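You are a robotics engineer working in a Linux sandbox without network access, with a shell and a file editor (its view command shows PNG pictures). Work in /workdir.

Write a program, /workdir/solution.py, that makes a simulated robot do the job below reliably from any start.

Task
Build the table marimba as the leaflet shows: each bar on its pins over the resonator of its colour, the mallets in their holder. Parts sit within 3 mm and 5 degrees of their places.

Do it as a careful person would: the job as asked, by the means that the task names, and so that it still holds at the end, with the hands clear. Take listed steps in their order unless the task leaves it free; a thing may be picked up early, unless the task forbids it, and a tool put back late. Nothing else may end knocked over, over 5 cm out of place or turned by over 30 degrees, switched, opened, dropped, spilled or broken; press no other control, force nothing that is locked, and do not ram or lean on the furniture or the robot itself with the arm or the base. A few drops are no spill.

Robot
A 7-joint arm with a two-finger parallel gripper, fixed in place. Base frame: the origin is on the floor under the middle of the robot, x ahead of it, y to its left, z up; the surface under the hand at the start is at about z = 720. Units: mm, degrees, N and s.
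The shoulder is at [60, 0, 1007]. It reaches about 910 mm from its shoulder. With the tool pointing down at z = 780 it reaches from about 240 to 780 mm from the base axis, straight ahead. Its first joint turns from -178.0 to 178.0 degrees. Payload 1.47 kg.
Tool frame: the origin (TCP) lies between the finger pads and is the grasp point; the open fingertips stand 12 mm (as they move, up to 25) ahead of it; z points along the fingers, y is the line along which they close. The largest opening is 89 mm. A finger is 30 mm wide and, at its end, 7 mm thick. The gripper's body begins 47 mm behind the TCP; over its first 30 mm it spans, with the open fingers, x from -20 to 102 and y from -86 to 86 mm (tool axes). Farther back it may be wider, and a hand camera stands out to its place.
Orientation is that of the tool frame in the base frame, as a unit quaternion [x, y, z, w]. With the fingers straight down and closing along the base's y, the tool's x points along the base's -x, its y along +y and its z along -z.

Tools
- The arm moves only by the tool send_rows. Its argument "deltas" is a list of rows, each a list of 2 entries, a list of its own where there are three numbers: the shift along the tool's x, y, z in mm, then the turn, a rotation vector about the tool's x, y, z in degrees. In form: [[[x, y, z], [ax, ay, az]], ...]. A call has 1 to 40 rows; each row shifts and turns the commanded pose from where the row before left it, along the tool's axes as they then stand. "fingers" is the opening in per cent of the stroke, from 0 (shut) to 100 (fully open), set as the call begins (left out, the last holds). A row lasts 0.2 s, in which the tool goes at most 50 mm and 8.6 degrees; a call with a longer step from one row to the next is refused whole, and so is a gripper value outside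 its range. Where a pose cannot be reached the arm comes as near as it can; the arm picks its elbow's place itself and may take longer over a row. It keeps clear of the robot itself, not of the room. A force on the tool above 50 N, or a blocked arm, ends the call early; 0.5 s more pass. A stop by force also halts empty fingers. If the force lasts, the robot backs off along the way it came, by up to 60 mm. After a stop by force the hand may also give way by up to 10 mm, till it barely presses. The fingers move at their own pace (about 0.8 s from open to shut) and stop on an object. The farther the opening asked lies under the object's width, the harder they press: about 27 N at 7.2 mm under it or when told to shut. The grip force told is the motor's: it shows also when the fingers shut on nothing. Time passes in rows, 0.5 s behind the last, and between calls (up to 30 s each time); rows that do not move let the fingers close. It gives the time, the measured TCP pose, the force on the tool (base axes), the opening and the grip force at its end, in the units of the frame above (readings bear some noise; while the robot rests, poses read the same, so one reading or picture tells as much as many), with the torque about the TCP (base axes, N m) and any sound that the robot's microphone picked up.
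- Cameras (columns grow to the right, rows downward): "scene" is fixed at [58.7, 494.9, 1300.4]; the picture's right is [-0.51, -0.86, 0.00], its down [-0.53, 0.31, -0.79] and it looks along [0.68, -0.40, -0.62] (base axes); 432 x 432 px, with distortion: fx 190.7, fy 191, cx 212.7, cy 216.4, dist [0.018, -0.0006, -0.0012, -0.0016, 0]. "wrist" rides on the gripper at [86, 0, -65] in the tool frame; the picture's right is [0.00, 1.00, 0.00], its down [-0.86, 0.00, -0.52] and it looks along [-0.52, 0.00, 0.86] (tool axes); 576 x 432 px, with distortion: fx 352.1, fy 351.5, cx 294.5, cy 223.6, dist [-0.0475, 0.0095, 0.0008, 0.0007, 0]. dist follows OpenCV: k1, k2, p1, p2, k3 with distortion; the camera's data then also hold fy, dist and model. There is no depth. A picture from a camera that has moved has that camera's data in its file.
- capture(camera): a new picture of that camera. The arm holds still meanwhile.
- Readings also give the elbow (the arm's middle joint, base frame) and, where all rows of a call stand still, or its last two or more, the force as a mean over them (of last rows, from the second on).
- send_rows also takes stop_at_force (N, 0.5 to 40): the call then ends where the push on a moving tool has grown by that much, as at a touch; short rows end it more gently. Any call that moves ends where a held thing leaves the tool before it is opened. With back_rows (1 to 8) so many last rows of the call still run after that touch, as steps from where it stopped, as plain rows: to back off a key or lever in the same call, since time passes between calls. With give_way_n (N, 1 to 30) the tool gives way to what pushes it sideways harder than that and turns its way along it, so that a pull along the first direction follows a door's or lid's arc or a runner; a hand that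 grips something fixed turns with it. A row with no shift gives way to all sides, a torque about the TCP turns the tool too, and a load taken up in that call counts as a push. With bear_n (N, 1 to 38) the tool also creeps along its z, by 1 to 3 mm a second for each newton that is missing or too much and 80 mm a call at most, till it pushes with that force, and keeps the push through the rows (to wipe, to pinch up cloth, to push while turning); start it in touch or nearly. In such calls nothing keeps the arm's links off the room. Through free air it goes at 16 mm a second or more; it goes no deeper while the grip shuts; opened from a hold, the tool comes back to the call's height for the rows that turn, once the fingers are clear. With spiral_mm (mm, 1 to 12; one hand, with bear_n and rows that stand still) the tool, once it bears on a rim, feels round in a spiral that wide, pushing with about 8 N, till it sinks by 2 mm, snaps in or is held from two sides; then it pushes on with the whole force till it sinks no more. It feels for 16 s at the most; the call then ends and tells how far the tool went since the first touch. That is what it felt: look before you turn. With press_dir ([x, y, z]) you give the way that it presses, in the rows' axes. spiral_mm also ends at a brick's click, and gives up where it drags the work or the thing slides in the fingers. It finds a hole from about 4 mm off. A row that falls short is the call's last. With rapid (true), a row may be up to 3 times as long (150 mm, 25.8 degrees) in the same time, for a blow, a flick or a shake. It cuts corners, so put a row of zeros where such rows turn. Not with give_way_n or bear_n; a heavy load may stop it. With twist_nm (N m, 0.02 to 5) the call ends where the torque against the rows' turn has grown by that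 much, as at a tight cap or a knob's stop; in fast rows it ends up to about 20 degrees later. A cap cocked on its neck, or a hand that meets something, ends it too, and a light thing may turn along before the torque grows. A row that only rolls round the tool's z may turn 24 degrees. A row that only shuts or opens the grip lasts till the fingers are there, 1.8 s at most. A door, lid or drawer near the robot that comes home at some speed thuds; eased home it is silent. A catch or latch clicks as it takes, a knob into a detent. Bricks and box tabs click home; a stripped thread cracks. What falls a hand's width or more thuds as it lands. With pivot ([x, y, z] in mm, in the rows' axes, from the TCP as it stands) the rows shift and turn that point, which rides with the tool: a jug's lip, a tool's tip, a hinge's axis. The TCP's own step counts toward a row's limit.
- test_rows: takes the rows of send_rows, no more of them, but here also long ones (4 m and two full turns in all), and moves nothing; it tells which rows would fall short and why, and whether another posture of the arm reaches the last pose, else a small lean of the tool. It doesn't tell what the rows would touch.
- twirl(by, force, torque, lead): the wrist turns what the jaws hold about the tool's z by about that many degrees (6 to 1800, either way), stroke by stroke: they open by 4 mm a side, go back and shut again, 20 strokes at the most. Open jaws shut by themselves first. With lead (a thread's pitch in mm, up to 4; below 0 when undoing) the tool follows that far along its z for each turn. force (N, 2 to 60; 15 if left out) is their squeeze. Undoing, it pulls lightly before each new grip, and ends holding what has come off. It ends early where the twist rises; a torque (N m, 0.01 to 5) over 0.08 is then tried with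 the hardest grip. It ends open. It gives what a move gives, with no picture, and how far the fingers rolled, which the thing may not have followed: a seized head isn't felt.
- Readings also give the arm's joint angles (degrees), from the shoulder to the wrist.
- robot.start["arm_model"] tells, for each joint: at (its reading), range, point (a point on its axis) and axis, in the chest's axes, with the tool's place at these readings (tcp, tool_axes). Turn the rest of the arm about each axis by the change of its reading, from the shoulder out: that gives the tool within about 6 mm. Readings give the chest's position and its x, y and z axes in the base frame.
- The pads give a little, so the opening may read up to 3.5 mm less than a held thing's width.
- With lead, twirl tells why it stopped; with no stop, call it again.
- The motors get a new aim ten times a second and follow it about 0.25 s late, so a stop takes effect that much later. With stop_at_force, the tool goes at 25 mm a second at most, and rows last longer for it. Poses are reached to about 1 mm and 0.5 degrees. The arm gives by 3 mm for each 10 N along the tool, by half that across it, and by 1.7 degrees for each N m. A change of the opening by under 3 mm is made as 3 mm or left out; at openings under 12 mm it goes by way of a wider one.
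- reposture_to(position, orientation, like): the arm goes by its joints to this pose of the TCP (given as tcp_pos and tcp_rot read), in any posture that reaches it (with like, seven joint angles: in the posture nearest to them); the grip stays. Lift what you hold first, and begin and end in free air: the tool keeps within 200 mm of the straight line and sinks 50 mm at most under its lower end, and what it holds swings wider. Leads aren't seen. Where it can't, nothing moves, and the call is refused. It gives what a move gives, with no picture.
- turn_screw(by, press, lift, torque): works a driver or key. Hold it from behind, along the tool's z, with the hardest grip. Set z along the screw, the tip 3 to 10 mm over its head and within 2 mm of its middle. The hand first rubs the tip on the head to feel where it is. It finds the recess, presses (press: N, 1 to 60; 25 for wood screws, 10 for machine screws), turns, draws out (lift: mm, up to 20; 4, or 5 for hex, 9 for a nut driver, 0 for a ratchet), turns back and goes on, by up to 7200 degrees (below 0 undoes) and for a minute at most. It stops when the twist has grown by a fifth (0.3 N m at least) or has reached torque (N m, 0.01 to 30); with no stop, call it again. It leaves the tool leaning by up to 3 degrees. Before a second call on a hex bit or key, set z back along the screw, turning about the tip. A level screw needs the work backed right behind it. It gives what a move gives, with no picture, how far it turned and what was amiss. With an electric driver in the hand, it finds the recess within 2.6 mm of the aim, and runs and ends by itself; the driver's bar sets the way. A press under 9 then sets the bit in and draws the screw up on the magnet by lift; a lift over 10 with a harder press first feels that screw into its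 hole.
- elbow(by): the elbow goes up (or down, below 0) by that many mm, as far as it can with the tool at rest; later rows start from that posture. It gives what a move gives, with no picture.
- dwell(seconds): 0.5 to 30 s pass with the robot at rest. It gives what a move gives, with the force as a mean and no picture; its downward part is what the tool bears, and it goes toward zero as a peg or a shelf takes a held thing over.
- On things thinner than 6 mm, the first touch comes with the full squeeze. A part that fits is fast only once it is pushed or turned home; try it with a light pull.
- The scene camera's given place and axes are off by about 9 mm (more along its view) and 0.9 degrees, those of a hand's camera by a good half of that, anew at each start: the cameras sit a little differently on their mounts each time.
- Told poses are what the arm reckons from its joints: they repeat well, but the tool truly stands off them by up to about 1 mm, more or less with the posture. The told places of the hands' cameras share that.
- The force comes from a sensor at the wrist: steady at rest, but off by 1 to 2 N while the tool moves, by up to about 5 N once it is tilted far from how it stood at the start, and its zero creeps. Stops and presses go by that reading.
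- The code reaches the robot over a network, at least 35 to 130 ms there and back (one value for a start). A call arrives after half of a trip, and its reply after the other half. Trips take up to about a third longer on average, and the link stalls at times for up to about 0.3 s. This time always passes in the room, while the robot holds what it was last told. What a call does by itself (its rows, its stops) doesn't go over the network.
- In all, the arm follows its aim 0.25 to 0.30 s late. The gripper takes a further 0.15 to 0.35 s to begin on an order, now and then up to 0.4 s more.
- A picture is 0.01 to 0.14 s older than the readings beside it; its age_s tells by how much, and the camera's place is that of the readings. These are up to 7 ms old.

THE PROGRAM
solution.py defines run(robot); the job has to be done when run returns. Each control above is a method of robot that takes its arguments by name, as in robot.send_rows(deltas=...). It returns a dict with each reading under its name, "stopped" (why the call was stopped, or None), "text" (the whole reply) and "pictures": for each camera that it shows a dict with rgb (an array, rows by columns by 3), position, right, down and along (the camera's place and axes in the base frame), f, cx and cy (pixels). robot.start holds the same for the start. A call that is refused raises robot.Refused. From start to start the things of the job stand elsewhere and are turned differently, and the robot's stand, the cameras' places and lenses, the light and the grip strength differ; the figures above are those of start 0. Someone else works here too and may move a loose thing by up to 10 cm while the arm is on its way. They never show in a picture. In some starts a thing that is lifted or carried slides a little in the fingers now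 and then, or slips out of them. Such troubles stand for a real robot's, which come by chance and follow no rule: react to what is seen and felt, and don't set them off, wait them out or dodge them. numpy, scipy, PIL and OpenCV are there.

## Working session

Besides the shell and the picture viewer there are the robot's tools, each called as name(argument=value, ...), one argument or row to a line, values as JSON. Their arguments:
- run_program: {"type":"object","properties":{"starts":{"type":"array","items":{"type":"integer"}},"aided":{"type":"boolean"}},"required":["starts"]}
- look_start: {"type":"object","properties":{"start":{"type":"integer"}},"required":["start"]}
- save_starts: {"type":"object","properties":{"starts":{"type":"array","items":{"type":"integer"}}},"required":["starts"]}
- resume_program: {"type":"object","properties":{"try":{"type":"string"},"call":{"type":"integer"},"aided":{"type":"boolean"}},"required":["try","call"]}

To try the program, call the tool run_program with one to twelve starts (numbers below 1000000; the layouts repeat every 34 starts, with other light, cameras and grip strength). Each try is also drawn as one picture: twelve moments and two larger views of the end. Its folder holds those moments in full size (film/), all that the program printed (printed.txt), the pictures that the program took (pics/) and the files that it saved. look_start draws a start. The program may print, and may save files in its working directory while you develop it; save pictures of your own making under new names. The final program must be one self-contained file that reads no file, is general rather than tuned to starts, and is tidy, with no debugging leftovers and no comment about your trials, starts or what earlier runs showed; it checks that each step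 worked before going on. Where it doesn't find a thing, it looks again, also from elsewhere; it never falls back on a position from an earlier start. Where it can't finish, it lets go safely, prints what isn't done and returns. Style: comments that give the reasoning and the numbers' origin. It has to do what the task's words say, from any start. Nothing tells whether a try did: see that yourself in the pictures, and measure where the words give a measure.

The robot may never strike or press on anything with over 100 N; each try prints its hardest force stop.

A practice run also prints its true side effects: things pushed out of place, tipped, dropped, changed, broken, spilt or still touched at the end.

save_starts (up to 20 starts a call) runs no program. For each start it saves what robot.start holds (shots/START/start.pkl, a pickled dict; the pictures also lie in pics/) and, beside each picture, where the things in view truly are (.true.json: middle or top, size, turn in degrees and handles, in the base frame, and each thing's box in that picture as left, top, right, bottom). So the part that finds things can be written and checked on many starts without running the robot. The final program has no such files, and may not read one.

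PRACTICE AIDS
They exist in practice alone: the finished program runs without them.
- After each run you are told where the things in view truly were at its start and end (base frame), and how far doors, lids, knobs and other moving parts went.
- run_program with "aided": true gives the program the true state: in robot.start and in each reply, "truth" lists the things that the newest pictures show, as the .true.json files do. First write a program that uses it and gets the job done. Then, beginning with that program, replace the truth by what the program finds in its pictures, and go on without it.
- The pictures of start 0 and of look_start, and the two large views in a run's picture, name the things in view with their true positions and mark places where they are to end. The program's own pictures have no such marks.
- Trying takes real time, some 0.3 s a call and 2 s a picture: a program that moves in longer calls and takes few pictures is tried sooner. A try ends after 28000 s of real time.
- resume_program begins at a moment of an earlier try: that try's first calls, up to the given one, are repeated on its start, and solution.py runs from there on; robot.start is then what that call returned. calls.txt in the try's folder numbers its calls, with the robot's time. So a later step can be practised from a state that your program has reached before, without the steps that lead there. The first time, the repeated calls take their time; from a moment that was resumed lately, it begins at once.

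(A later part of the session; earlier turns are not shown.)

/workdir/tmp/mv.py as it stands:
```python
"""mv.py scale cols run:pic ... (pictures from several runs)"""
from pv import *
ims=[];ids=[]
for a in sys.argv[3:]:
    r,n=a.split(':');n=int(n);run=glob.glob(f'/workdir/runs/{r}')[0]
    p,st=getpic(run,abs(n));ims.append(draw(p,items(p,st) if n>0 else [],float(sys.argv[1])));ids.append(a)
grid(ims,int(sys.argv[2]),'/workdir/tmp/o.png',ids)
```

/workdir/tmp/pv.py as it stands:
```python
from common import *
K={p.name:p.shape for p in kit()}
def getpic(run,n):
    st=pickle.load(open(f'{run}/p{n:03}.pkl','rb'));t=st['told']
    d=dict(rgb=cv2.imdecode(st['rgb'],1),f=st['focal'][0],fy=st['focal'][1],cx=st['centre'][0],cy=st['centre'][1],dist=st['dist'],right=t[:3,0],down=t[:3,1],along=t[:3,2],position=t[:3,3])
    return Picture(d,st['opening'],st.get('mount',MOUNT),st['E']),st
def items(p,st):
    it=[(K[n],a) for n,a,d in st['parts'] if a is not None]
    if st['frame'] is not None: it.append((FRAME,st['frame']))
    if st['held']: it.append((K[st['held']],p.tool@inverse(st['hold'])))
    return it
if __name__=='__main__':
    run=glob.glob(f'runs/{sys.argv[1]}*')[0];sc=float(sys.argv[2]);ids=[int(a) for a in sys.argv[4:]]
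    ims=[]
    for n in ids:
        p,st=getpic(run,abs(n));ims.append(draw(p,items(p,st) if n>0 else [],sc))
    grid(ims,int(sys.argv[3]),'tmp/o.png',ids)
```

run_program(
  starts=[102,103,104,105,106,107,108,109,110,111,112,113],
)

```text
start 102: the program ran to its end; ended at 790 s after 473 calls; force stops 0; side effects: none; picture: runs/037_start102/film.png
truly, at the start (base frame, mm): red resonator middle [713.0, 320.0, 743.0], turned -8.0 degrees; red marimba bar middle [493.0, -300.0, 742.0], turned -90.0 degrees; orange resonator middle [640.0, -245.0, 777.0], turned -90.0 degrees; orange marimba bar middle [493.0, 255.0, 742.0], turned -90.0 degrees; yellow resonator middle [728.0, 406.0, 773.0], turned -159.0 degrees; yellow marimba bar middle [493.0, 365.0, 742.0], turned -90.0 degrees; green resonator middle [679.0, -363.0, 769.0], turned 180.0 degrees; green marimba bar middle [493.0, -245.0, 742.0], turned -90.0 degrees; teal resonator middle [681.0, 233.0, 765.0], turned -103.0 degrees; teal marimba bar middle [414.0, 454.0, 737.0], turned 59.0 degrees; blue resonator middle [713.0, -261.0, 761.0], turned -30.0 degrees; blue marimba bar middle [480.0, -385.0, 740.0], turned -96.0 degrees; purple resonator middle [640.0, 365.0, 757.0], turned -90.0 degrees; purple marimba bar middle [493.0, 310.0, 742.0], turned -90.0 degrees; inlaid front panel middle [501.0, 10.0, 753.0], turned -90.0 degrees; pin rail middle [457.0, 10.0, 745.0], turned -90.0 degrees
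truly, at the end (base frame, mm): red resonator middle [626.0, 149.0, 805.0], turned 0.0 degrees; red marimba bar middle [627.0, 150.0, 870.0], turned -90.0 degrees; orange resonator middle [626.0, 104.0, 809.0], turned 0.0 degrees; orange marimba bar middle [626.0, 105.0, 870.0], turned -90.0 degrees; yellow resonator middle [625.0, 60.0, 813.0], turned -90.0 degrees; yellow marimba bar middle [626.0, 60.0, 870.0], turned -90.0 degrees; green resonator middle [626.0, 15.0, 817.0], turned -90.0 degrees; green marimba bar middle [626.0, 16.0, 870.0], turned -90.0 degrees; teal resonator middle [625.0, -30.0, 821.0], turned 90.0 degrees; teal marimba bar middle [627.0, -30.0, 870.0], turned -90.0 degrees; blue resonator middle [625.0, -75.0, 825.0], turned -91.0 degrees; blue marimba bar middle [627.0, -75.0, 870.0], turned 90.0 degrees; purple resonator middle [625.0, -120.0, 829.0], turned 180.0 degrees; purple marimba bar middle [626.0, -120.0, 870.0], turned -90.0 degrees; inlaid front panel middle [559.0, 15.0, 820.0], turned -90.0 degrees; pin rail middle [586.0, 15.0, 866.0], turned 93.0 degrees
The marimba is built.

start 103: the program ran to its end; ended at 740 s after 456 calls; force stops 0; side effects: none; picture: runs/037_start103/film.png
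truly, at the start (base frame, mm): red resonator middle [639.0, 258.0, 743.0], turned 164.0 degrees; red marimba bar middle [393.0, -350.0, 742.0], turned -90.0 degrees; orange resonator middle [603.0, -357.0, 777.0], turned 167.0 degrees; orange marimba bar middle [393.0, 205.0, 742.0], turned -90.0 degrees; yellow resonator middle [540.0, 370.0, 773.0], turned -90.0 degrees; yellow marimba bar middle [402.0, 439.0, 726.0], turned -84.0 degrees; green resonator middle [489.0, -411.0, 769.0], turned -22.0 degrees; green marimba bar middle [393.0, -295.0, 742.0], turned -90.0 degrees; teal resonator middle [594.0, 198.0, 765.0], turned 12.0 degrees; teal marimba bar middle [393.0, 370.0, 742.0], turned -90.0 degrees; blue resonator middle [606.0, -293.0, 761.0], turned 70.0 degrees; blue marimba bar middle [393.0, -405.0, 742.0], turned -90.0 degrees; purple resonator middle [616.0, 399.0, 757.0], turned 41.0 degrees; purple marimba bar middle [398.0, 278.0, 742.0], turned -87.0 degrees; inlaid front panel middle [401.0, -40.0, 753.0], turned -90.0 degrees; pin rail middle [357.0, -40.0, 745.0], turned -90.0 degrees
truly, at the end (base frame, mm): red resonator middle [525.0, 100.0, 805.0], turned 0.0 degrees; red marimba bar middle [526.0, 100.0, 870.0], turned -90.0 degrees; orange marimba bar middle [525.0, 55.0, 870.0], turned -90.0 degrees; yellow marimba bar middle [526.0, 10.0, 870.0], turned -90.0 degrees; green resonator middle [525.0, -35.0, 817.0], turned 180.0 degrees; green marimba bar middle [526.0, -35.0, 870.0], turned -90.0 degrees; teal resonator middle [526.0, -80.0, 821.0], turned -180.0 degrees; teal marimba bar middle [526.0, -80.0, 870.0], turned -90.0 degrees; blue resonator middle [526.0, -126.0, 825.0], turned 0.0 degrees; blue marimba bar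 middle [526.0, -125.0, 870.0], turned -90.0 degrees; purple resonator middle [526.0, -170.0, 829.0], turned -90.0 degrees; purple marimba bar middle [525.0, -171.0, 870.0], turned -90.0 degrees; inlaid front panel middle [459.0, -34.0, 820.0], turned -90.0 degrees; pin rail middle [566.0, -35.0, 866.0], turned 87.0 degrees; marimba mallet middle [552.0, -231.0, 857.0], turned -93.0 degrees; pin rail middle [486.0, -35.0, 866.0], turned -87.0 degrees
The marimba is built.

start 104: the program ran to its end; ended at 757 s after 444 calls; force stops 0; side effects: none; picture: runs/037_start104/film.png
truly, at the start (base frame, mm): red resonator middle [686.0, 303.0, 742.0], turned 75.0 degrees; red marimba bar middle [443.0, -300.0, 742.0], turned -90.0 degrees; orange resonator middle [651.0, -254.0, 777.0], turned 63.0 degrees; orange marimba bar middle [443.0, 255.0, 742.0], turned -90.0 degrees; yellow resonator middle [641.0, 386.0, 773.0], turned -118.0 degrees; yellow marimba bar middle [370.0, 404.0, 738.0], turned -106.0 degrees; green resonator middle [590.0, -355.0, 769.0], turned -90.0 degrees; green marimba bar middle [443.0, -245.0, 742.0], turned -90.0 degrees; teal resonator middle [662.0, 239.0, 765.0], turned 55.0 degrees; teal marimba bar middle [543.0, 489.0, 731.0], turned -113.0 degrees; blue resonator middle [664.0, -362.0, 761.0], turned -153.0 degrees; blue marimba bar middle [443.0, -355.0, 742.0], turned -90.0 degrees; purple resonator middle [661.0, 451.0, 757.0], turned -157.0 degrees; purple marimba bar middle [443.0, 310.0, 742.0], turned -90.0 degrees; inlaid front panel middle [451.0, 10.0, 753.0], turned -90.0 degrees; pin rail middle [407.0, 10.0, 745.0], turned -90.0 degrees
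truly, at the end (base frame, mm): red resonator middle [575.0, 149.0, 805.0], turned 0.0 degrees; red marimba bar middle [576.0, 150.0, 870.0], turned -90.0 degrees; orange marimba bar middle [575.0, 105.0, 870.0], turned -90.0 degrees; yellow resonator middle [575.0, 60.0, 813.0], turned -90.0 degrees; yellow marimba bar middle [575.0, 60.0, 870.0], turned -90.0 degrees; green resonator middle [575.0, 14.0, 817.0], turned 90.0 degrees; green marimba bar middle [575.0, 15.0, 870.0], turned -90.0 degrees; teal resonator middle [575.0, -30.0, 821.0], turned -90.0 degrees; teal marimba bar middle [576.0, -31.0, 870.0], turned -90.0 degrees; blue resonator middle [575.0, -75.0, 825.0], turned 91.0 degrees; blue marimba bar middle [574.0, -75.0, 870.0], turned -90.0 degrees; purple resonator middle [575.0, -120.0, 829.0], turned 90.0 degrees; purple marimba bar middle [575.0, -121.0, 870.0], turned -90.0 degrees; inlaid front panel middle [510.0, 15.0, 820.0], turned -90.0 degrees; pin rail middle [535.0, 15.0, 866.0], turned 94.0 degrees; marimba mallet middle [601.0, -181.0, 857.0], turned -89.0 degrees
red resonator: the fingers did not close on the red resonator as they should
The marimba is built.

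start 105: the program ran to its end; ended at 907 s after 500 calls; force stops 0; side effects: none; picture: runs/037_start105/film.png
truly, at the start (base frame, mm): red resonator middle [627.0, 314.0, 742.0], turned 38.0 degrees; red marimba bar middle [393.0, -300.0, 742.0], turned -90.0 degrees; orange resonator middle [606.0, -340.0, 777.0], turned -161.0 degrees; orange marimba bar middle [393.0, 255.0, 742.0], turned -90.0 degrees; yellow resonator middle [597.0, 505.0, 734.0], turned 160.0 degrees; yellow marimba bar middle [492.0, 464.0, 734.0], turned 5.0 degrees; green resonator middle [540.0, -355.0, 769.0], turned -90.0 degrees; green marimba bar middle [393.0, -245.0, 742.0], turned -90.0 degrees; teal resonator middle [604.0, 235.0, 765.0], turned 89.0 degrees; teal marimba bar middle [381.0, 467.0, 732.0], turned 97.0 degrees; blue resonator middle [540.0, -300.0, 761.0], turned -90.0 degrees; blue marimba bar middle [433.0, -369.0, 742.0], turned 83.0 degrees; purple resonator middle [629.0, 387.0, 757.0], turned 83.0 degrees; purple marimba bar middle [393.0, 310.0, 742.0], turned -90.0 degrees; inlaid front panel middle [401.0, 10.0, 753.0], turned -90.0 degrees; pin rail middle [357.0, 10.0, 745.0], turned -90.0 degrees
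truly, at the end (base frame, mm): red marimba bar middle [526.0, 150.0, 870.0], turned -90.0 degrees; orange marimba bar middle [525.0, 105.0, 870.0], turned 90.0 degrees; yellow marimba bar middle [525.0, 60.0, 870.0], turned -90.0 degrees; green resonator middle [526.0, 15.0, 817.0], turned 0.0 degrees; green marimba bar middle [526.0, 15.0, 870.0], turned 90.0 degrees; teal resonator middle [525.0, -30.0, 821.0], turned 180.0 degrees; teal marimba bar middle [525.0, -29.0, 870.0], turned 90.0 degrees; blue resonator middle [525.0, -75.0, 825.0], turned -90.0 degrees; blue marimba bar middle [525.0, -74.0, 870.0], turned -90.0 degrees; purple resonator middle [525.0, -120.0, 829.0], turned 0.0 degrees; purple marimba bar middle [526.0, -120.0, 870.0], turned -90.0 degrees; inlaid front panel middle [459.0, 14.0, 820.0], turned -90.0 degrees; pin rail middle [565.0, 16.0, 866.0], turned -94.0 degrees; marimba mallet middle [551.0, -182.0, 857.0], turned -90.0 degrees; pin rail middle [485.0, 15.0, 866.0], turned -86.0 degrees; marimba mallet middle [500.0, -180.0, 857.0], turned 43.0 degrees
teal resonator: the fingers slipped onto a thinner piece of the teal resonator
orange bar: the orange bar slipped out of the fingers
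green bar: the green bar slipped out of the fingers
The marimba is built.

start 106: the program ran to its end; ended at 959 s after 544 calls; force stops 0; side effects: none; picture: runs/037_start106/film.png
truly, at the start (base frame, mm): red resonator middle [631.0, 327.0, 743.0], turned -159.0 degrees; red marimba bar middle [393.0, -300.0, 742.0], turned -90.0 degrees; orange resonator middle [540.0, -245.0, 777.0], turned -90.0 degrees; orange marimba bar middle [393.0, 255.0, 742.0], turned -90.0 degrees; yellow resonator middle [632.0, 452.0, 773.0], turned -79.0 degrees; yellow marimba bar middle [511.0, 480.0, 726.0], turned 93.0 degrees; green resonator middle [615.0, -373.0, 769.0], turned -20.0 degrees; green marimba bar middle [393.0, -245.0, 742.0], turned -90.0 degrees; teal resonator middle [626.0, 236.0, 765.0], turned 121.0 degrees; teal marimba bar middle [370.0, 482.0, 736.0], turned 142.0 degrees; blue resonator middle [609.0, -293.0, 761.0], turned 6.0 degrees; blue marimba bar middle [366.0, -389.0, 735.0], turned 141.0 degrees; purple resonator middle [618.0, 399.0, 757.0], turned -17.0 degrees; purple marimba bar middle [403.0, 373.0, 742.0], turned 109.0 degrees; inlaid front panel middle [401.0, 10.0, 753.0], turned -90.0 degrees; pin rail middle [357.0, 10.0, 745.0], turned -90.0 degrees
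truly, at the end (base frame, mm): red resonator middle [525.0, 150.0, 805.0], turned 0.0 degrees; red marimba bar middle [525.0, 150.0, 870.0], turned -90.0 degrees; orange resonator middle [525.0, 104.0, 809.0], turned -90.0 degrees; orange marimba bar middle [526.0, 105.0, 870.0], turned -90.0 degrees; yellow resonator middle [525.0, 59.0, 813.0], turned 0.0 degrees; yellow marimba bar middle [526.0, 60.0, 870.0], turned 90.0 degrees; green resonator middle [526.0, 15.0, 817.0], turned 180.0 degrees; green marimba bar middle [526.0, 15.0, 870.0], turned -90.0 degrees; teal resonator middle [526.0, -30.0, 821.0], turned 0.0 degrees; teal marimba bar middle [526.0, -31.0, 870.0], turned 90.0 degrees; blue resonator middle [525.0, -75.0, 825.0], turned -90.0 degrees; blue marimba bar middle [526.0, -75.0, 870.0], turned 90.0 degrees; purple resonator middle [525.0, -120.0, 829.0], turned 180.0 degrees; purple marimba bar middle [525.0, -120.0, 870.0], turned 90.0 degrees; inlaid front panel middle [459.0, 15.0, 820.0], turned -90.0 degrees; pin rail middle [565.0, 15.0, 866.0], turned -93.0 degrees
mallet: it has left its place
mallet: the hand finds no room to take the mallet
mallet: the hand finds no room to take the mallet
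mallet: the hand finds no room to take the mallet
mallet: the hand finds no room to take the mallet
mallet: the hand finds no room to take the mallet
Stopped: a step of the leaflet could not be finished
Not done: mallet

start 107: the program ran to its end; ended at 665 s after 354 calls; force stops 0; side effects: none; picture: runs/037_start107/film.png
truly, at the start (base frame, mm): red resonator middle [673.0, 346.0, 742.0], turned 76.0 degrees; red marimba bar middle [443.0, -250.0, 742.0], turned -90.0 degrees; orange resonator middle [643.0, -214.0, 777.0], turned 162.0 degrees; orange marimba bar middle [443.0, 305.0, 742.0], turned -90.0 degrees; yellow resonator middle [586.0, 555.0, 734.0], turned -83.0 degrees; yellow marimba bar middle [443.0, 415.0, 742.0], turned -90.0 degrees; green resonator middle [542.0, -299.0, 769.0], turned 101.0 degrees; green marimba bar middle [443.0, -195.0, 742.0], turned -90.0 degrees; teal resonator middle [670.0, 276.0, 765.0], turned 87.0 degrees; teal marimba bar middle [403.0, 532.0, 732.0], turned -128.0 degrees; blue resonator middle [633.0, -275.0, 761.0], turned -109.0 degrees; blue marimba bar middle [353.0, -306.0, 736.0], turned 79.0 degrees; purple resonator middle [670.0, 451.0, 757.0], turned 43.0 degrees; purple marimba bar middle [443.0, 360.0, 742.0], turned -90.0 degrees; inlaid front panel middle [451.0, 60.0, 753.0], turned -90.0 degrees; pin rail middle [331.0, 18.0, 736.0], turned 90.0 degrees
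truly, at the end (base frame, mm): red resonator middle [575.0, 200.0, 805.0], turned 0.0 degrees; red marimba bar middle [443.0, -250.0, 742.0], turned -90.0 degrees; orange resonator middle [575.0, 155.0, 809.0], turned -179.0 degrees; orange marimba bar middle [443.0, 305.0, 742.0], turned -90.0 degrees; yellow resonator middle [575.0, 110.0, 813.0], turned -180.0 degrees; yellow marimba bar middle [443.0, 415.0, 742.0], turned -90.0 degrees; green resonator middle [575.0, 65.0, 817.0], turned -179.0 degrees; green marimba bar middle [443.0, -195.0, 742.0], turned -90.0 degrees; teal resonator middle [575.0, 20.0, 821.0], turned 90.0 degrees; teal marimba bar middle [403.0, 532.0, 732.0], turned -128.0 degrees; blue resonator middle [575.0, -25.0, 825.0], turned -180.0 degrees; blue marimba bar middle [353.0, -306.0, 736.0], turned 79.0 degrees; purple resonator middle [575.0, -70.0, 829.0], turned -90.0 degrees; purple marimba bar middle [443.0, 360.0, 742.0], turned -90.0 degrees; inlaid front panel middle [509.0, 64.0, 820.0], turned -90.0 degrees; pin rail middle [331.0, 18.0, 736.0], turned 90.0 degrees
rail: the hand finds no room to take the rail
rail: the hand finds no room to take the rail
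rail: the hand finds no room to take the rail
rail: the hand finds no room to take the rail
rail: the hand finds no room to take the rail
rail: the hand finds no room to take the rail
Stopped: a step of the leaflet could not be finished
Not done: rail, red bar, orange bar, yellow bar, green bar, teal bar, blue bar, purple bar, mallet, mallet

start 108: the program ran to its end; ended at 856 s after 491 calls; force stops 0; side effects: none; picture: runs/037_start108/film.png
truly, at the start (base frame, mm): red resonator middle [490.0, 260.0, 781.0], turned -90.0 degrees; red marimba bar middle [343.0, -350.0, 742.0], turned -90.0 degrees; orange resonator middle [543.0, -303.0, 777.0], turned -171.0 degrees; orange marimba bar middle [360.0, 191.0, 742.0], turned -75.0 degrees; yellow resonator middle [537.0, 343.0, 773.0], turned 176.0 degrees; yellow marimba bar middle [286.0, 432.0, 736.0], turned -170.0 degrees; green resonator middle [568.0, -433.0, 769.0], turned 49.0 degrees; green marimba bar middle [343.0, -295.0, 742.0], turned -90.0 degrees; teal resonator middle [553.0, 221.0, 765.0], turned -152.0 degrees; teal marimba bar middle [372.0, 435.0, 735.0], turned 34.0 degrees; blue resonator middle [490.0, -350.0, 761.0], turned -90.0 degrees; blue marimba bar middle [308.0, -439.0, 739.0], turned -37.0 degrees; purple resonator middle [490.0, 315.0, 757.0], turned -90.0 degrees; purple marimba bar middle [343.0, 260.0, 742.0], turned -90.0 degrees; inlaid front panel middle [351.0, -40.0, 753.0], turned -90.0 degrees; pin rail middle [307.0, -40.0, 745.0], turned -90.0 degrees
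truly, at the end (base frame, mm): red resonator middle [475.0, 100.0, 805.0], turned 0.0 degrees; red marimba bar middle [475.0, 101.0, 870.0], turned -90.0 degrees; orange resonator middle [475.0, 55.0, 809.0], turned -90.0 degrees; orange marimba bar middle [476.0, 55.0, 870.0], turned -90.0 degrees; yellow resonator middle [475.0, 10.0, 813.0], turned -90.0 degrees; yellow marimba bar middle [475.0, 11.0, 870.0], turned 90.0 degrees; green resonator middle [475.0, -36.0, 817.0], turned -90.0 degrees; green marimba bar middle [476.0, -35.0, 870.0], turned -90.0 degrees; teal resonator middle [475.0, -81.0, 821.0], turned 90.0 degrees; teal marimba bar middle [475.0, -79.0, 870.0], turned -90.0 degrees; blue resonator middle [475.0, -126.0, 825.0], turned 180.0 degrees; blue marimba bar middle [475.0, -125.0, 870.0], turned 90.0 degrees; purple resonator middle [475.0, -170.0, 829.0], turned 180.0 degrees; purple marimba bar middle [475.0, -170.0, 870.0], turned -90.0 degrees; inlaid front panel middle [409.0, -35.0, 820.0], turned -90.0 degrees; pin rail middle [515.0, -35.0, 866.0], turned 87.0 degrees
teal bar: the fingers did not close on the teal bar as they should
The marimba is built.

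start 109: the program ran to its end; ended at 689 s after 409 calls; force stops 0; side effects: none; picture: runs/037_start109/film.png
truly, at the start (base frame, mm): red resonator middle [540.0, 360.0, 781.0], turned -90.0 degrees; red marimba bar middle [393.0, -250.0, 742.0], turned -90.0 degrees; orange resonator middle [606.0, -223.0, 777.0], turned 63.0 degrees; orange marimba bar middle [332.0, 303.0, 740.0], turned 88.0 degrees; yellow resonator middle [591.0, 439.0, 773.0], turned 58.0 degrees; yellow marimba bar middle [393.0, 415.0, 742.0], turned -90.0 degrees; green resonator middle [615.0, -305.0, 769.0], turned -35.0 degrees; green marimba bar middle [393.0, -195.0, 742.0], turned -90.0 degrees; teal resonator middle [607.0, 280.0, 765.0], turned -50.0 degrees; teal marimba bar middle [312.0, 464.0, 737.0], turned -92.0 degrees; blue resonator middle [540.0, -250.0, 761.0], turned -90.0 degrees; blue marimba bar middle [393.0, -305.0, 742.0], turned -90.0 degrees; purple resonator middle [608.0, 503.0, 757.0], turned 179.0 degrees; purple marimba bar middle [393.0, 360.0, 742.0], turned -90.0 degrees; inlaid front panel middle [401.0, 60.0, 753.0], turned -90.0 degrees; pin rail middle [357.0, 60.0, 745.0], turned -90.0 degrees
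truly, at the end (base frame, mm): red resonator middle [526.0, 200.0, 805.0], turned 0.0 degrees; red marimba bar middle [526.0, 200.0, 870.0], turned -90.0 degrees; orange resonator middle [526.0, 155.0, 809.0], turned 180.0 degrees; orange marimba bar middle [526.0, 155.0, 870.0], turned 90.0 degrees; yellow resonator middle [526.0, 110.0, 813.0], turned 90.0 degrees; yellow marimba bar middle [526.0, 110.0, 870.0], turned -90.0 degrees; green resonator middle [526.0, 65.0, 817.0], turned 90.0 degrees; green marimba bar middle [526.0, 65.0, 870.0], turned -90.0 degrees; teal resonator middle [526.0, 20.0, 821.0], turned 0.0 degrees; teal marimba bar middle [527.0, 20.0, 870.0], turned -90.0 degrees; blue resonator middle [526.0, -25.0, 825.0], turned 180.0 degrees; blue marimba bar middle [526.0, -25.0, 870.0], turned -90.0 degrees; purple resonator middle [525.0, -70.0, 829.0], turned 0.0 degrees; purple marimba bar middle [526.0, -70.0, 870.0], turned -90.0 degrees; inlaid front panel middle [459.0, 64.0, 820.0], turned -90.0 degrees; pin rail middle [566.0, 65.0, 866.0], turned -93.0 degrees
The marimba is built.

start 110: the program ran to its end; ended at 748 s after 442 calls; force stops 0; side effects: none; picture: runs/037_start110/film.png
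truly, at the start (base frame, mm): red resonator middle [704.0, 297.0, 746.0], turned -174.0 degrees; red marimba bar middle [493.0, -250.0, 742.0], turned -90.0 degrees; orange resonator middle [596.0, -187.0, 777.0], turned -82.0 degrees; orange marimba bar middle [493.0, 305.0, 742.0], turned -90.0 degrees; yellow resonator middle [726.0, 487.0, 773.0], turned 161.0 degrees; yellow marimba bar middle [400.0, 424.0, 735.0], turned 4.0 degrees; green resonator middle [714.0, -228.0, 769.0], turned -110.0 degrees; green marimba bar middle [493.0, -195.0, 742.0], turned -90.0 degrees; teal resonator middle [640.0, 305.0, 765.0], turned -90.0 degrees; teal marimba bar middle [520.0, 498.0, 740.0], turned -111.0 degrees; blue resonator middle [691.0, -338.0, 761.0], turned 167.0 degrees; blue marimba bar middle [493.0, -305.0, 742.0], turned -90.0 degrees; purple resonator middle [640.0, 415.0, 757.0], turned -90.0 degrees; purple marimba bar middle [530.0, 389.0, 742.0], turned 41.0 degrees; inlaid front panel middle [501.0, 60.0, 753.0], turned -90.0 degrees; pin rail middle [457.0, 60.0, 745.0], turned -90.0 degrees
truly, at the end (base frame, mm): red resonator middle [625.0, 200.0, 805.0], turned 90.0 degrees; red marimba bar middle [626.0, 201.0, 870.0], turned -90.0 degrees; orange marimba bar middle [625.0, 156.0, 870.0], turned -90.0 degrees; yellow marimba bar middle [625.0, 111.0, 870.0], turned -90.0 degrees; green resonator middle [625.0, 65.0, 817.0], turned 0.0 degrees; green marimba bar middle [625.0, 66.0, 870.0], turned -90.0 degrees; teal resonator middle [625.0, 20.0, 821.0], turned -90.0 degrees; teal marimba bar middle [625.0, 20.0, 870.0], turned 90.0 degrees; blue resonator middle [625.0, -24.0, 825.0], turned 0.0 degrees; blue marimba bar middle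 [626.0, -25.0, 870.0], turned -90.0 degrees; purple resonator middle [625.0, -70.0, 829.0], turned 90.0 degrees; purple marimba bar middle [626.0, -70.0, 870.0], turned -90.0 degrees; inlaid front panel middle [559.0, 65.0, 820.0], turned -90.0 degrees; pin rail middle [585.0, 65.0, 866.0], turned -87.0 degrees; marimba mallet middle [649.0, -130.0, 857.0], turned -59.0 degrees; pin rail middle [665.0, 65.0, 866.0], turned -93.0 degrees
The marimba is built.

start 111: the program ran to its end; ended at 697 s after 426 calls; force stops 0; side effects: none; picture: runs/037_start111/film.png
truly, at the start (base frame, mm): red resonator middle [661.0, 290.0, 743.0], turned 20.0 degrees; red marimba bar middle [443.0, -300.0, 742.0], turned -90.0 degrees; orange resonator middle [551.0, -238.0, 777.0], turned 0.0 degrees; orange marimba bar middle [443.0, 255.0, 742.0], turned -90.0 degrees; yellow resonator middle [590.0, 420.0, 773.0], turned -90.0 degrees; yellow marimba bar middle [443.0, 365.0, 742.0], turned -90.0 degrees; green resonator middle [472.0, -383.0, 769.0], turned -22.0 degrees; green marimba bar middle [443.0, -245.0, 742.0], turned -90.0 degrees; teal resonator middle [590.0, 255.0, 765.0], turned -90.0 degrees; teal marimba bar middle [477.0, 422.0, 741.0], turned -78.0 degrees; blue marimba bar middle [373.0, -379.0, 735.0], turned -123.0 degrees; purple resonator middle [674.0, 444.0, 757.0], turned 142.0 degrees; purple marimba bar middle [443.0, 310.0, 742.0], turned -90.0 degrees; inlaid front panel middle [451.0, 10.0, 753.0], turned -90.0 degrees; pin rail middle [407.0, 10.0, 745.0], turned -90.0 degrees; marimba mallet middle [590.0, -415.0, 808.0], turned -90.0 degrees
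truly, at the end (base frame, mm): red resonator middle [575.0, 150.0, 805.0], turned 0.0 degrees; red marimba bar middle [575.0, 151.0, 870.0], turned -90.0 degrees; orange marimba bar middle [575.0, 105.0, 870.0], turned -90.0 degrees; yellow marimba bar middle [575.0, 60.0, 870.0], turned -90.0 degrees; green resonator middle [575.0, 16.0, 817.0], turned 90.0 degrees; green marimba bar middle [576.0, 15.0, 870.0], turned -90.0 degrees; teal resonator middle [575.0, -29.0, 821.0], turned 90.0 degrees; teal marimba bar middle [575.0, -30.0, 870.0], turned -90.0 degrees; blue resonator middle [575.0, -75.0, 825.0], turned -180.0 degrees; blue marimba bar middle [575.0, -75.0, 870.0], turned -90.0 degrees; purple resonator middle [575.0, -120.0, 829.0], turned 0.0 degrees; purple marimba bar middle [576.0, -120.0, 870.0], turned -90.0 degrees; inlaid front panel middle [510.0, 15.0, 820.0], turned -90.0 degrees; pin rail middle [615.0, 16.0, 866.0], turned -93.0 degrees; marimba mallet middle [601.0, -180.0, 857.0], turned -60.0 degrees; pin rail middle [535.0, 16.0, 866.0], turned -86.0 degrees
The marimba is built.

start 112: the program ran to its end; ended at 686 s after 409 calls; force stops 0; side effects: none; picture: runs/037_start112/film.png
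truly, at the start (base frame, mm): red resonator middle [669.0, 221.0, 743.0], turned -165.0 degrees; red marimba bar middle [443.0, -350.0, 742.0], turned -90.0 degrees; orange resonator middle [656.0, -425.0, 777.0], turned -59.0 degrees; orange marimba bar middle [443.0, 205.0, 742.0], turned -90.0 degrees; yellow resonator middle [671.0, 360.0, 773.0], turned 27.0 degrees; yellow marimba bar middle [346.0, 380.0, 735.0], turned -165.0 degrees; green resonator middle [535.0, -411.0, 769.0], turned -137.0 degrees; green marimba bar middle [443.0, -295.0, 742.0], turned -90.0 degrees; teal resonator middle [590.0, 205.0, 765.0], turned -90.0 degrees; teal marimba bar middle [475.0, 389.0, 741.0], turned -111.0 degrees; blue resonator middle [643.0, -350.0, 761.0], turned -23.0 degrees; blue marimba bar middle [426.0, -408.0, 742.0], turned -98.0 degrees; purple resonator middle [590.0, 315.0, 757.0], turned -90.0 degrees; purple marimba bar middle [443.0, 260.0, 742.0], turned -90.0 degrees; inlaid front panel middle [451.0, -40.0, 753.0], turned -90.0 degrees; pin rail middle [407.0, -40.0, 745.0], turned -90.0 degrees
truly, at the end (base frame, mm): red resonator middle [575.0, 100.0, 805.0], turned 0.0 degrees; red marimba bar middle [576.0, 100.0, 870.0], turned -90.0 degrees; orange marimba bar middle [575.0, 55.0, 870.0], turned -90.0 degrees; yellow marimba bar middle [575.0, 10.0, 870.0], turned -90.0 degrees; green resonator middle [575.0, -35.0, 817.0], turned 180.0 degrees; green marimba bar middle [575.0, -34.0, 870.0], turned -90.0 degrees; teal resonator middle [576.0, -80.0, 821.0], turned 90.0 degrees; teal marimba bar middle [576.0, -80.0, 870.0], turned -90.0 degrees; blue resonator middle [576.0, -125.0, 825.0], turned -90.0 degrees; blue marimba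 bar middle [576.0, -125.0, 870.0], turned 90.0 degrees; purple resonator middle [575.0, -170.0, 829.0], turned -180.0 degrees; purple marimba bar middle [576.0, -170.0, 870.0], turned -90.0 degrees; inlaid front panel middle [510.0, -35.0, 820.0], turned -90.0 degrees; pin rail middle [536.0, -35.0, 866.0], turned -87.0 degrees; marimba mallet middle [601.0, -231.0, 857.0], turned -122.0 degrees; pin rail middle [615.0, -35.0, 866.0], turned 87.0 degrees
The marimba is built.

start 113: the program ran to its end; ended at 860 s after 556 calls; force stops 0; side effects: none; picture: runs/037_start113/film.png
truly, at the start (base frame, mm): red resonator middle [540.0, 260.0, 781.0], turned -90.0 degrees; red marimba bar middle [393.0, -350.0, 742.0], turned -90.0 degrees; orange resonator middle [591.0, -342.0, 777.0], turned -57.0 degrees; orange marimba bar middle [277.0, 305.0, 730.0], turned 177.0 degrees; yellow resonator middle [587.0, 461.0, 734.0], turned 168.0 degrees; yellow marimba bar middle [433.0, 176.0, 740.0], turned -92.0 degrees; green resonator middle [611.0, -281.0, 769.0], turned -162.0 degrees; green marimba bar middle [393.0, -295.0, 742.0], turned -90.0 degrees; teal resonator middle [617.0, 220.0, 765.0], turned 172.0 degrees; teal marimba bar middle [454.0, 396.0, 739.0], turned 56.0 degrees; blue resonator middle [591.0, -437.0, 761.0], turned 71.0 degrees; blue marimba bar middle [377.0, -433.0, 740.0], turned 39.0 degrees; purple resonator middle [624.0, 375.0, 757.0], turned 111.0 degrees; purple marimba bar middle [367.0, 264.0, 740.0], turned 36.0 degrees; inlaid front panel middle [401.0, -40.0, 753.0], turned -90.0 degrees; pin rail middle [357.0, -40.0, 745.0], turned -90.0 degrees
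truly, at the end (base frame, mm): red marimba bar middle [525.0, 100.0, 870.0], turned -90.0 degrees; orange marimba bar middle [525.0, 55.0, 870.0], turned -90.0 degrees; yellow marimba bar middle [526.0, 10.0, 870.0], turned 90.0 degrees; green resonator middle [526.0, -35.0, 817.0], turned -90.0 degrees; green marimba bar middle [526.0, -35.0, 870.0], turned -90.0 degrees; teal resonator middle [525.0, -80.0, 821.0], turned 90.0 degrees; teal marimba bar middle [525.0, -80.0, 870.0], turned 90.0 degrees; blue resonator middle [525.0, -125.0, 825.0], turned -90.0 degrees; blue marimba bar middle [525.0, -125.0, 870.0], turned 90.0 degrees; purple resonator middle [525.0, -170.0, 829.0], turned 0.0 degrees; purple marimba bar middle [525.0, -170.0, 870.0], turned 90.0 degrees; inlaid front panel middle [459.0, -35.0, 820.0], turned -90.0 degrees; pin rail middle [565.0, -35.0, 866.0], turned 86.0 degrees; marimba mallet middle [551.0, -230.0, 857.0], turned 5.0 degrees; pin rail middle [485.0, -35.0, 866.0], turned -87.0 degrees; marimba mallet middle [500.0, -230.0, 857.0], turned 29.0 degrees
orange bar: the fingers met something on their way to the orange bar
yellow bar: the hand finds no room to take the yellow bar
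yellow bar: there is no free way
yellow bar: there is no free way
The marimba is built.
```

```bash
cd /workdir; grep -n -A200 "MALLET" runs/037_start106/log.txt | cut -c1-165 | head -70; grep -n -A40 "RAIL" runs/037_start107/log.txt | cut -c1-165 | head -50
```

```text
218:[607] MALLET [ 542. -415.  876.] cost 1.9 w24/38 tilt 0/0 drop 0 final True hold [ 0.    0.   11.28]
219-[612]   pic 80 lag [ 0.02 -0.08 -0.66  0.04  0.07  0.1 ] q [-40.  34.  -2.  70.   1.  76.  48.]
220-[612]   approach: moved [-0.05  0.   -0.   -0.   -0.    0.34]
221-[619]   took: width 23.2 27.9 F [-0.1, 0.5, 0.1]
222-[625]   pic 81 lag [-0.28 -0.05 -0.06 -0.05  0.01 -0.15] q [-20.  10.  -1. 103.   0.  67.  70.]
223-[625]   held: change [-0.12 -0.03 -0.    0.03  0.25 -0.01] edges 0.89 paint 0.83 n 52
224-[630]   lowered [ 0.13  0.26 -0.07 -0.01 -0.1  -0.17] F [-0.4, 0.3, 0.9] T [-0.02, -0.02, 0.0]
225-[638]   pic 82 lag [ 0.41  0.13 -0.22  0.07 -0.11 -0.13] q [-19.  10.  -1.  99.   0.  72.  70.]
226-[638]   sits mallet 1 edges 0.89 n 40 [ 4.61 -0.18 -0.05 -0.29  1.91 -0.09]
227:[638] MALLET [ 469. -412.  876.] cost 1.8 w24/38 tilt 1/0 drop 0 final True hold [ 0.    0.   11.28]
228-[644]   pic 83 lag [-0.42 -0.    0.25  0.16 -0.11  0.07] q [-46.  20.   1.  92.  -0.  67.  45.]
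229-[644]   approach: moved [-0.79  0.22  0.02 -0.02 -0.17 -0.  ]
230-[650]   took: width 23.2 27.8 F [-0.2, 0.1, 0.1]
231-[657]   pic 84 lag [ 0.48 -0.86 -0.29 -0.14  0.    0.  ] q [-31.   1.   9. 114.  -0.  65.   8.]
232-[657]   held: change [-0.06 -0.02  0.    0.08  0.6  -0.  ] edges 0.89 paint 0.64 n 52
233-[663]   lowered [ 0.72 -0.3   0.14 -0.12 -0.1  -0.03] F [-0.1, 0.2, 0.7] T [-0.05, -0.02, -0.01]
234-[671]   pic 85 lag [-0.42  0.12 -0.3   0.23 -0.19 -0.04] q [-31.   1.   8. 110.   0.  70.   7.]
235-[671]   sits mallet 1 edges 0.89 n 40 [-1.97 -3.51 -0.11  1.13 -1.11 -0.02]
236-[673]   pic 86 lag [-0.03  0.12  0.19 -0.24 -0.09  0.03] q [ 23. -29.   0. 141. -17.  44. -30.]
237-[677]   pic 87 lag [ 0.47 -0.36 -0.34  0.01  0.21 -0.03] q [ -15.  -25.   -2.  136.   26.   69. -163.]
238-[681]   pic 88 lag [ 0.18 -0.03 -0.03  0.04  0.11  0.  ] q [-27. -28.   0. 136.  17.  49.  27.]
239-[681]   sits red bar 3 edges 0.98 n 326 [-0.14 -0.16 -0.04 -0.   -0.02 -0.23]
240-[681]   sits orange bar 3 edges 0.97 n 316 [ 0.4  -0.09 -0.01 -0.   -0.02 -0.13]
241-[681]   sits yellow bar 3 edges 0.97 n 291 [ 0.37  0.29 -0.01 -0.   -0.01  0.32]
242-[681]   sits green bar 3 edges 0.98 n 280 [ 0.65  0.39 -0.   -0.   -0.    0.08]
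243-[681]   sits teal bar 3 edges 0.98 n 284 [ 0.93 -0.87  0.03 -0.01  0.01  0.03]
244-[681]   sits blue bar 3 edges 0.96 n 223 [ 0.78 -0.15  0.06 -0.   -0.01  0.03]
245-[681]   sits purple bar 3 edges 0.96 n 170 [0.27 0.31 0.03 0.   0.01 0.16]
246-[681]   sits mallet 3 edges 0.89 n 42 [ 5.02 -0.36 -0.11 -0.19  2.68  0.04]
247-[681]   NOT SITTING mallet 3 edges 0.89 n 33 [-1.97 -3.51 -0.11  1.13 -1.11 -0.02]
248-[685]   pic 89 lag [-0.6  -0.12  0.36 -0.17 -0.17  0.03] q [-16. -23.   0. 135. -26.  54.  95.]
249-[690]   pic 90 lag [-0.29  0.08  0.13  0.08 -0.   -0.14] q [ -29.  -21.   -2.  133.   26.   58. -101.]
250-[690]   located; missing ['mallet']
251-[697]   pic 91 lag [ 0.15 -0.19 -0.07 -0.18  0.11  0.01] q [ 51. -13.   3. 124. -32.  51.  71.]
252-[700]   pic 92 lag [ 0.1  -0.01 -0.65  0.06 -0.09 -0.12] q [ 46.   8.  -8. 104.  14.  52. -39.]
253-[702]   pic 93 lag [-0.46  1.42 -0.31  0.14 -0.04  0.09] q [ 22.  -6.  -1. 115.  -4.  66. -67.]
254-[705]   pic 94 lag [-0.13 -0.26 -0.24  0.04 -0.2   0.06] q [ -13.  -16.   -2.  125.   24.   72. -160.]
255-[705]   ! travel there is no free way
256-[705]   ! travel there is no free way
257-[711]   pic 95 lag [ 0.36 -0.54 -0.19 -0.11 -0.11  0.25] q [ 21. -48.  -0. 151. -25.  64.  58.]
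258-[713]   pic 96 lag [-0.57  1.28 -0.29  0.01 -0.02 -0.01] q [-16.  -8.  -1. 117.   4.  65.  71.]
259-[715]   pic 97 lag [-0.67 -0.69 -0.4  -0.06 -0.13 -0.27] q [-24.   1. -10. 108. -14.  54.  43.]
260-[719]   pic 98 lag [ 0.05 -0.23 -0.04  0.13 -0.04  0.04] q [-48. -20.  -2. 130.  31.  50. -68.]
261-[719]   located; missing []
262:[719] MALLET [ 717. -126.  769.] NO PLAN
263-[719]   ! approach the hand finds no room to take the mallet
264-[728]   pic 99 lag [-0.69  0.1   0.66  0.08 -0.1  -0.05] q [ 23. -30.   0. 141. -17.  44. -30.]
265-[731]   pic 100 lag [-0.24  0.08  0.3   0.01  0.1  -0.04] q [ -15.  -25.   -2.  136.   26.   69. -163.]
266-[736]   pic 101 lag [-0.18 -0.43 -0.1   0.04  0.15  0.13] q [-27. -28.   0. 136.  17.  49.  27.]
267-[736]   sits red bar 3 edges 0.98 n 323 [-0.23 -0.16  0.02 -0.01 -0.03 -0.2 ]
268-[736]   sits orange bar 3 edges 0.97 n 315 [ 0.51 -0.06  0.04 -0.   -0.02 -0.12]
269-[736]   sits yellow bar 3 edges 0.98 n 290 [ 0.43  0.36  0.03 -0.01 -0.02  0.25]
270-[736]   sits green bar 3 edges 0.99 n 280 [ 0.76  0.4   0.03 -0.   -0.01  0.02]
271-[736]   sits teal bar 3 edges 0.98 n 283 [ 1.05 -0.74  0.05 -0.   -0.    0.02]
272-[736]   sits blue bar 3 edges 0.97 n 223 [ 0.85 -0.06  0.06  0.   -0.01  0.12]
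273-[736]   sits purple bar 3 edges 0.94 n 170 [ 0.37  0.31  0.04  0.   -0.    0.07]
274-[736]   sits mallet 3 edges 0.90 n 46 [ 5.35 -0.33 -0.11 -0.12  2.55  0.06]
275-[740]   pic 102 lag [ 0.3   0.24  0.72 -0.27 -0.17  0.15] q [-10.  -4.   3. 122. -36.  40. 107.]
276-[745]   pic 103 lag [ 0.41 -0.18 -0.25 -0.17  0.06 -0.18] q [ -12.   -4.   -4.  121.   36.   41. -110.]
277-[745]   located; missing []
278:[745] MALLET [ 753. -143.  846.] NO PLAN
279-[745]   ! approach the hand finds no room to take the mallet
280-[750]   pic 104 lag [-0.12 -0.11 -0.3  -0.17 -0.02 -0.12] q [ 23. -29.   0. 141. -17.  44. -30.]
281-[754]   pic 105 lag [ 0.18 -0.03  0.21  0.12 -0.1  -0.07] q [ -15.  -26.   -2.  136.   26.   68. -163.]
282-[758]   pic 106 lag [ 0.49 -0.15  0.07  0.11  0.08  0.07] q [-27. -28.   0. 136.  17.  49.  27.]
283-[758]   sits red bar 3 edges 0.98 n 327 [-0.21 -0.29  0.05 -0.01 -0.03 -0.18]
284-[758]   sits orange bar 3 edges 0.97 n 316 [ 0.5  -0.21  0.05 -0.01 -0.   -0.11]
285-[758]   sits yellow bar 3 edges 0.97 n 293 [ 0.41  0.27  0.07 -0.01 -0.    0.26]
286-[758]   sits green bar 3 edges 0.98 n 280 [ 0.75  0.4   0.1  -0.   -0.01  0.08]
287-[758]   sits teal bar 3 edges 0.98 n 284 [ 1.07 -0.77  0.11 -0.01  0.01  0.02]
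125:[401] RAIL [365.  60. 737.] cost 3.0 w14/28 tilt 10/10 drop 0 final True hold [ 4.22  0.   23.95]
126-[409]   pic 49 lag [ 0.09 -0.1  -0.71 -0.22  0.01 -0.09] q [ 17. -14.   2. 156. -14.  43. -60.]
127-[415]   pic 50 lag [ 0.   -0.19 -0.02 -0.01  0.12 -0.03] q [ 18. -23.   2. 130. -18.  79.  90.]
128-[420]   pic 51 lag [ 0.07  0.19 -0.12 -0.18  0.25  0.11] q [  3. -24.  -2. 130.  18.  78. -87.]
129-[420]   located; missing []
130:[420] RAIL [366.  62. 737.] cost 2.8 w14/28 tilt 10/10 drop 0 final True hold [-4.22  0.   23.95]
131-[425]   pic 52 lag [-0.13  0.   -0.06  0.23  0.11 -0.12] q [ 20. -14.  -0. 155. -14.  43. -60.]
132-[425]   approach: moved [-0.58 -0.78 -0.    0.01  0.   -0.16]
133-[433]   took: width 14.0 27.8 F [-0.2, -0.1, -0.4]
134-[438]   pic 53 lag [ 0.07 -0.09 -0.46 -0.1  -0.01 -0.05] q [ 10.  22.   0.  98. -11.  62. -70.]
135-[438]   held: change [-1.19  0.1   0.25  0.01  0.17 -0.3 ] edges 0.94 paint 0.20 n 136
136-[441]   start_in 4 0 [0. 0. 0. 0. 0. 0.] W [-0.1   0.1   0.   -0.01 -0.01  0.  ]
137-[443]   lowered [ 0.67 -0.46  0.33  0.18 -0.1   0.18] F [-0.1, -0.2, 0.6] T [0.07, -0.03, -0.03]
138-[446]   pic 54 lag [ 0.41 -0.36  0.04  0.2  -0.04  0.21] q [ 10.  20.   1.  94. -11.  69. -71.]
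139-[446]   sits rail 1 edges 0.96 n 207 [ 0.51 -0.27 -0.01 -0.01  0.01  0.18]
140:[446] RAIL [331.  19. 726.] NO PLAN
141-[446]   ! approach the hand finds no room to take the rail
142-[449]   pic 55 lag [-0.1  -0.19  0.02  0.08  0.21 -0.01] q [ 26. -16.   1. 129. -19.  43. -25.]
143-[453]   pic 56 lag [-0.25 -0.12 -0.17  0.12  0.   -0.03] q [  -6.  -18.   -1.  131.   27.   63. -156.]
144-[458]   pic 57 lag [-0.21  0.16  0.37  0.18 -0.05  0.16] q [-18. -22.   1. 132.  13.  45.  39.]
145-[458]   sits rail 3 edges 0.92 n 914 [ 0.05 -0.47  0.04  0.14 -0.    0.29]
146-[460]   pic 58 lag [-0.05 -0.48  0.29  0.13  0.08  0.3 ] q [ 14. -21.   0. 127. -18.  85.  87.]
147-[465]   pic 59 lag [-0.27  0.21 -0.17 -0.01 -0.03  0.07] q [ -6. -21.  -0. 127.  18.  84. -87.]
148-[465]   located; missing ['rail']
149-[471]   pic 60 lag [-0.03  0.6  -0.44 -0.2   0.1   0.12] q [ 40.  -0.  13. 110. -33.  51.  70.]
150-[474]   pic 61 lag [ 0.31  0.11 -0.14  0.07  0.14  0.13] q [ 39.  22.   1.  85.  11.  56. -36.]
151-[477]   pic 62 lag [ 0.33  0.82 -0.66 -0.02  0.03  0.15] q [ 28.   6.  -4. 100.  -4.  68. -64.]
152-[480]   pic 63 lag [ 0.02 -0.63 -0.14  0.09  0.34  0.12] q [  -1.   -8.   -5.  118.   25.   69. -152.]
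153-[485]   pic 64 lag [-0.36 -0.09 -0.29  0.07  0.08  0.28] q [ 13. -43.   0. 151.  -7.  48.  16.]
154-[487]   pic 65 lag [ 0.01  0.16  0.35 -0.02  0.22  0.08] q [ -7.  -1.  -3. 109.   3.  66.  79.]
155-[488]   pic 66 lag [-0.62 -0.64  0.14 -0.06  0.05  0.  ] q [-15.   5. -11. 103. -15.  57.  50.]
156-[492]   pic 67 lag [-0.14  0.1  -0.19 -0.13  0.13  0.02] q [-38. -20.  -2. 132.  27.  43. -56.]
157-[492]   located; missing []
158:[492] RAIL [330.  19. 726.] NO PLAN
159-[492]   ! approach the hand finds no room to take the rail
160-[502]   pic 68 lag [ 0.01 -0.93 -0.32  0.1  -0.12 -0.09] q [ 26. -16.   1. 130. -19.  43. -24.]
161-[507]   pic 69 lag [ 0.01  0.45 -0.19  0.04 -0.08  0.11] q [  -6.  -18.   -1.  131.   28.   63. -156.]
162-[512]   pic 70 lag [-0.38 -0.06  0.01 -0.27  0.1  -0.07] q [-17. -22.   1. 132.  12.  45.  40.]
163-[512]   sits rail 3 edges 0.93 n 913 [ 0.03 -0.47 -0.02  0.14 -0.    0.28]
164-[514]   pic 71 lag [ 0.36 -0.26 -0.12 -0.11 -0.09 -0.06] q [ 14. -20.   0. 127. -18.  85.  88.]
165-[519]   pic 72 lag [-0.1  -0.11  0.36  0.1   0.02  0.32] q [ -6. -21.  -0. 127.  18.  84. -87.]
166-[519]   located; missing []
167:[519] RAIL [331.  20. 725.] NO PLAN
168-[519]   ! approach the hand finds no room to take the rail
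169-[524]   pic 73 lag [ 0.21  0.07  0.17 -0.03  0.14 -0.06] q [ 26. -16.   1. 129. -19.  43. -24.]
170-[527]   pic 74 lag [-0.21  0.24 -0.64 -0.24  0.15 -0.02] q [  -7.  -18.   -0.  131.   27.   63. -156.]
171-[532]   pic 75 lag [ 0.26  0.18  0.38 -0.12 -0.04  0.21] q [-18. -22.   1. 132.  13.  45.  39.]
172-[532]   sits rail 3 edges 0.94 n 913 [ 0.03 -0.33 -0.    0.16 -0.01  0.3 ]
173-[535]   pic 76 lag [ 0.14  0.28 -0.04  0.16 -0.21 -0.03] q [ 14. -21.   0. 127. -18.  84.  88.]
174-[539]   pic 77 lag [ 0.2   0.48  0.41 -0.11  0.08  0.09] q [ -6. -21.  -1. 127.  18.  84. -86.]
```

```bash
cd /workdir && export OMP_NUM_THREADS=1 OPENBLAS_NUM_THREADS=1; python tmp/mv.py 1 3 037_start107:49 037_start107:58 037_start107:64 037_start106:86 037_start106:87 037_start106:88 037_start106:89 037_start106:90 037_start106:96
```

```text
(no output)
```

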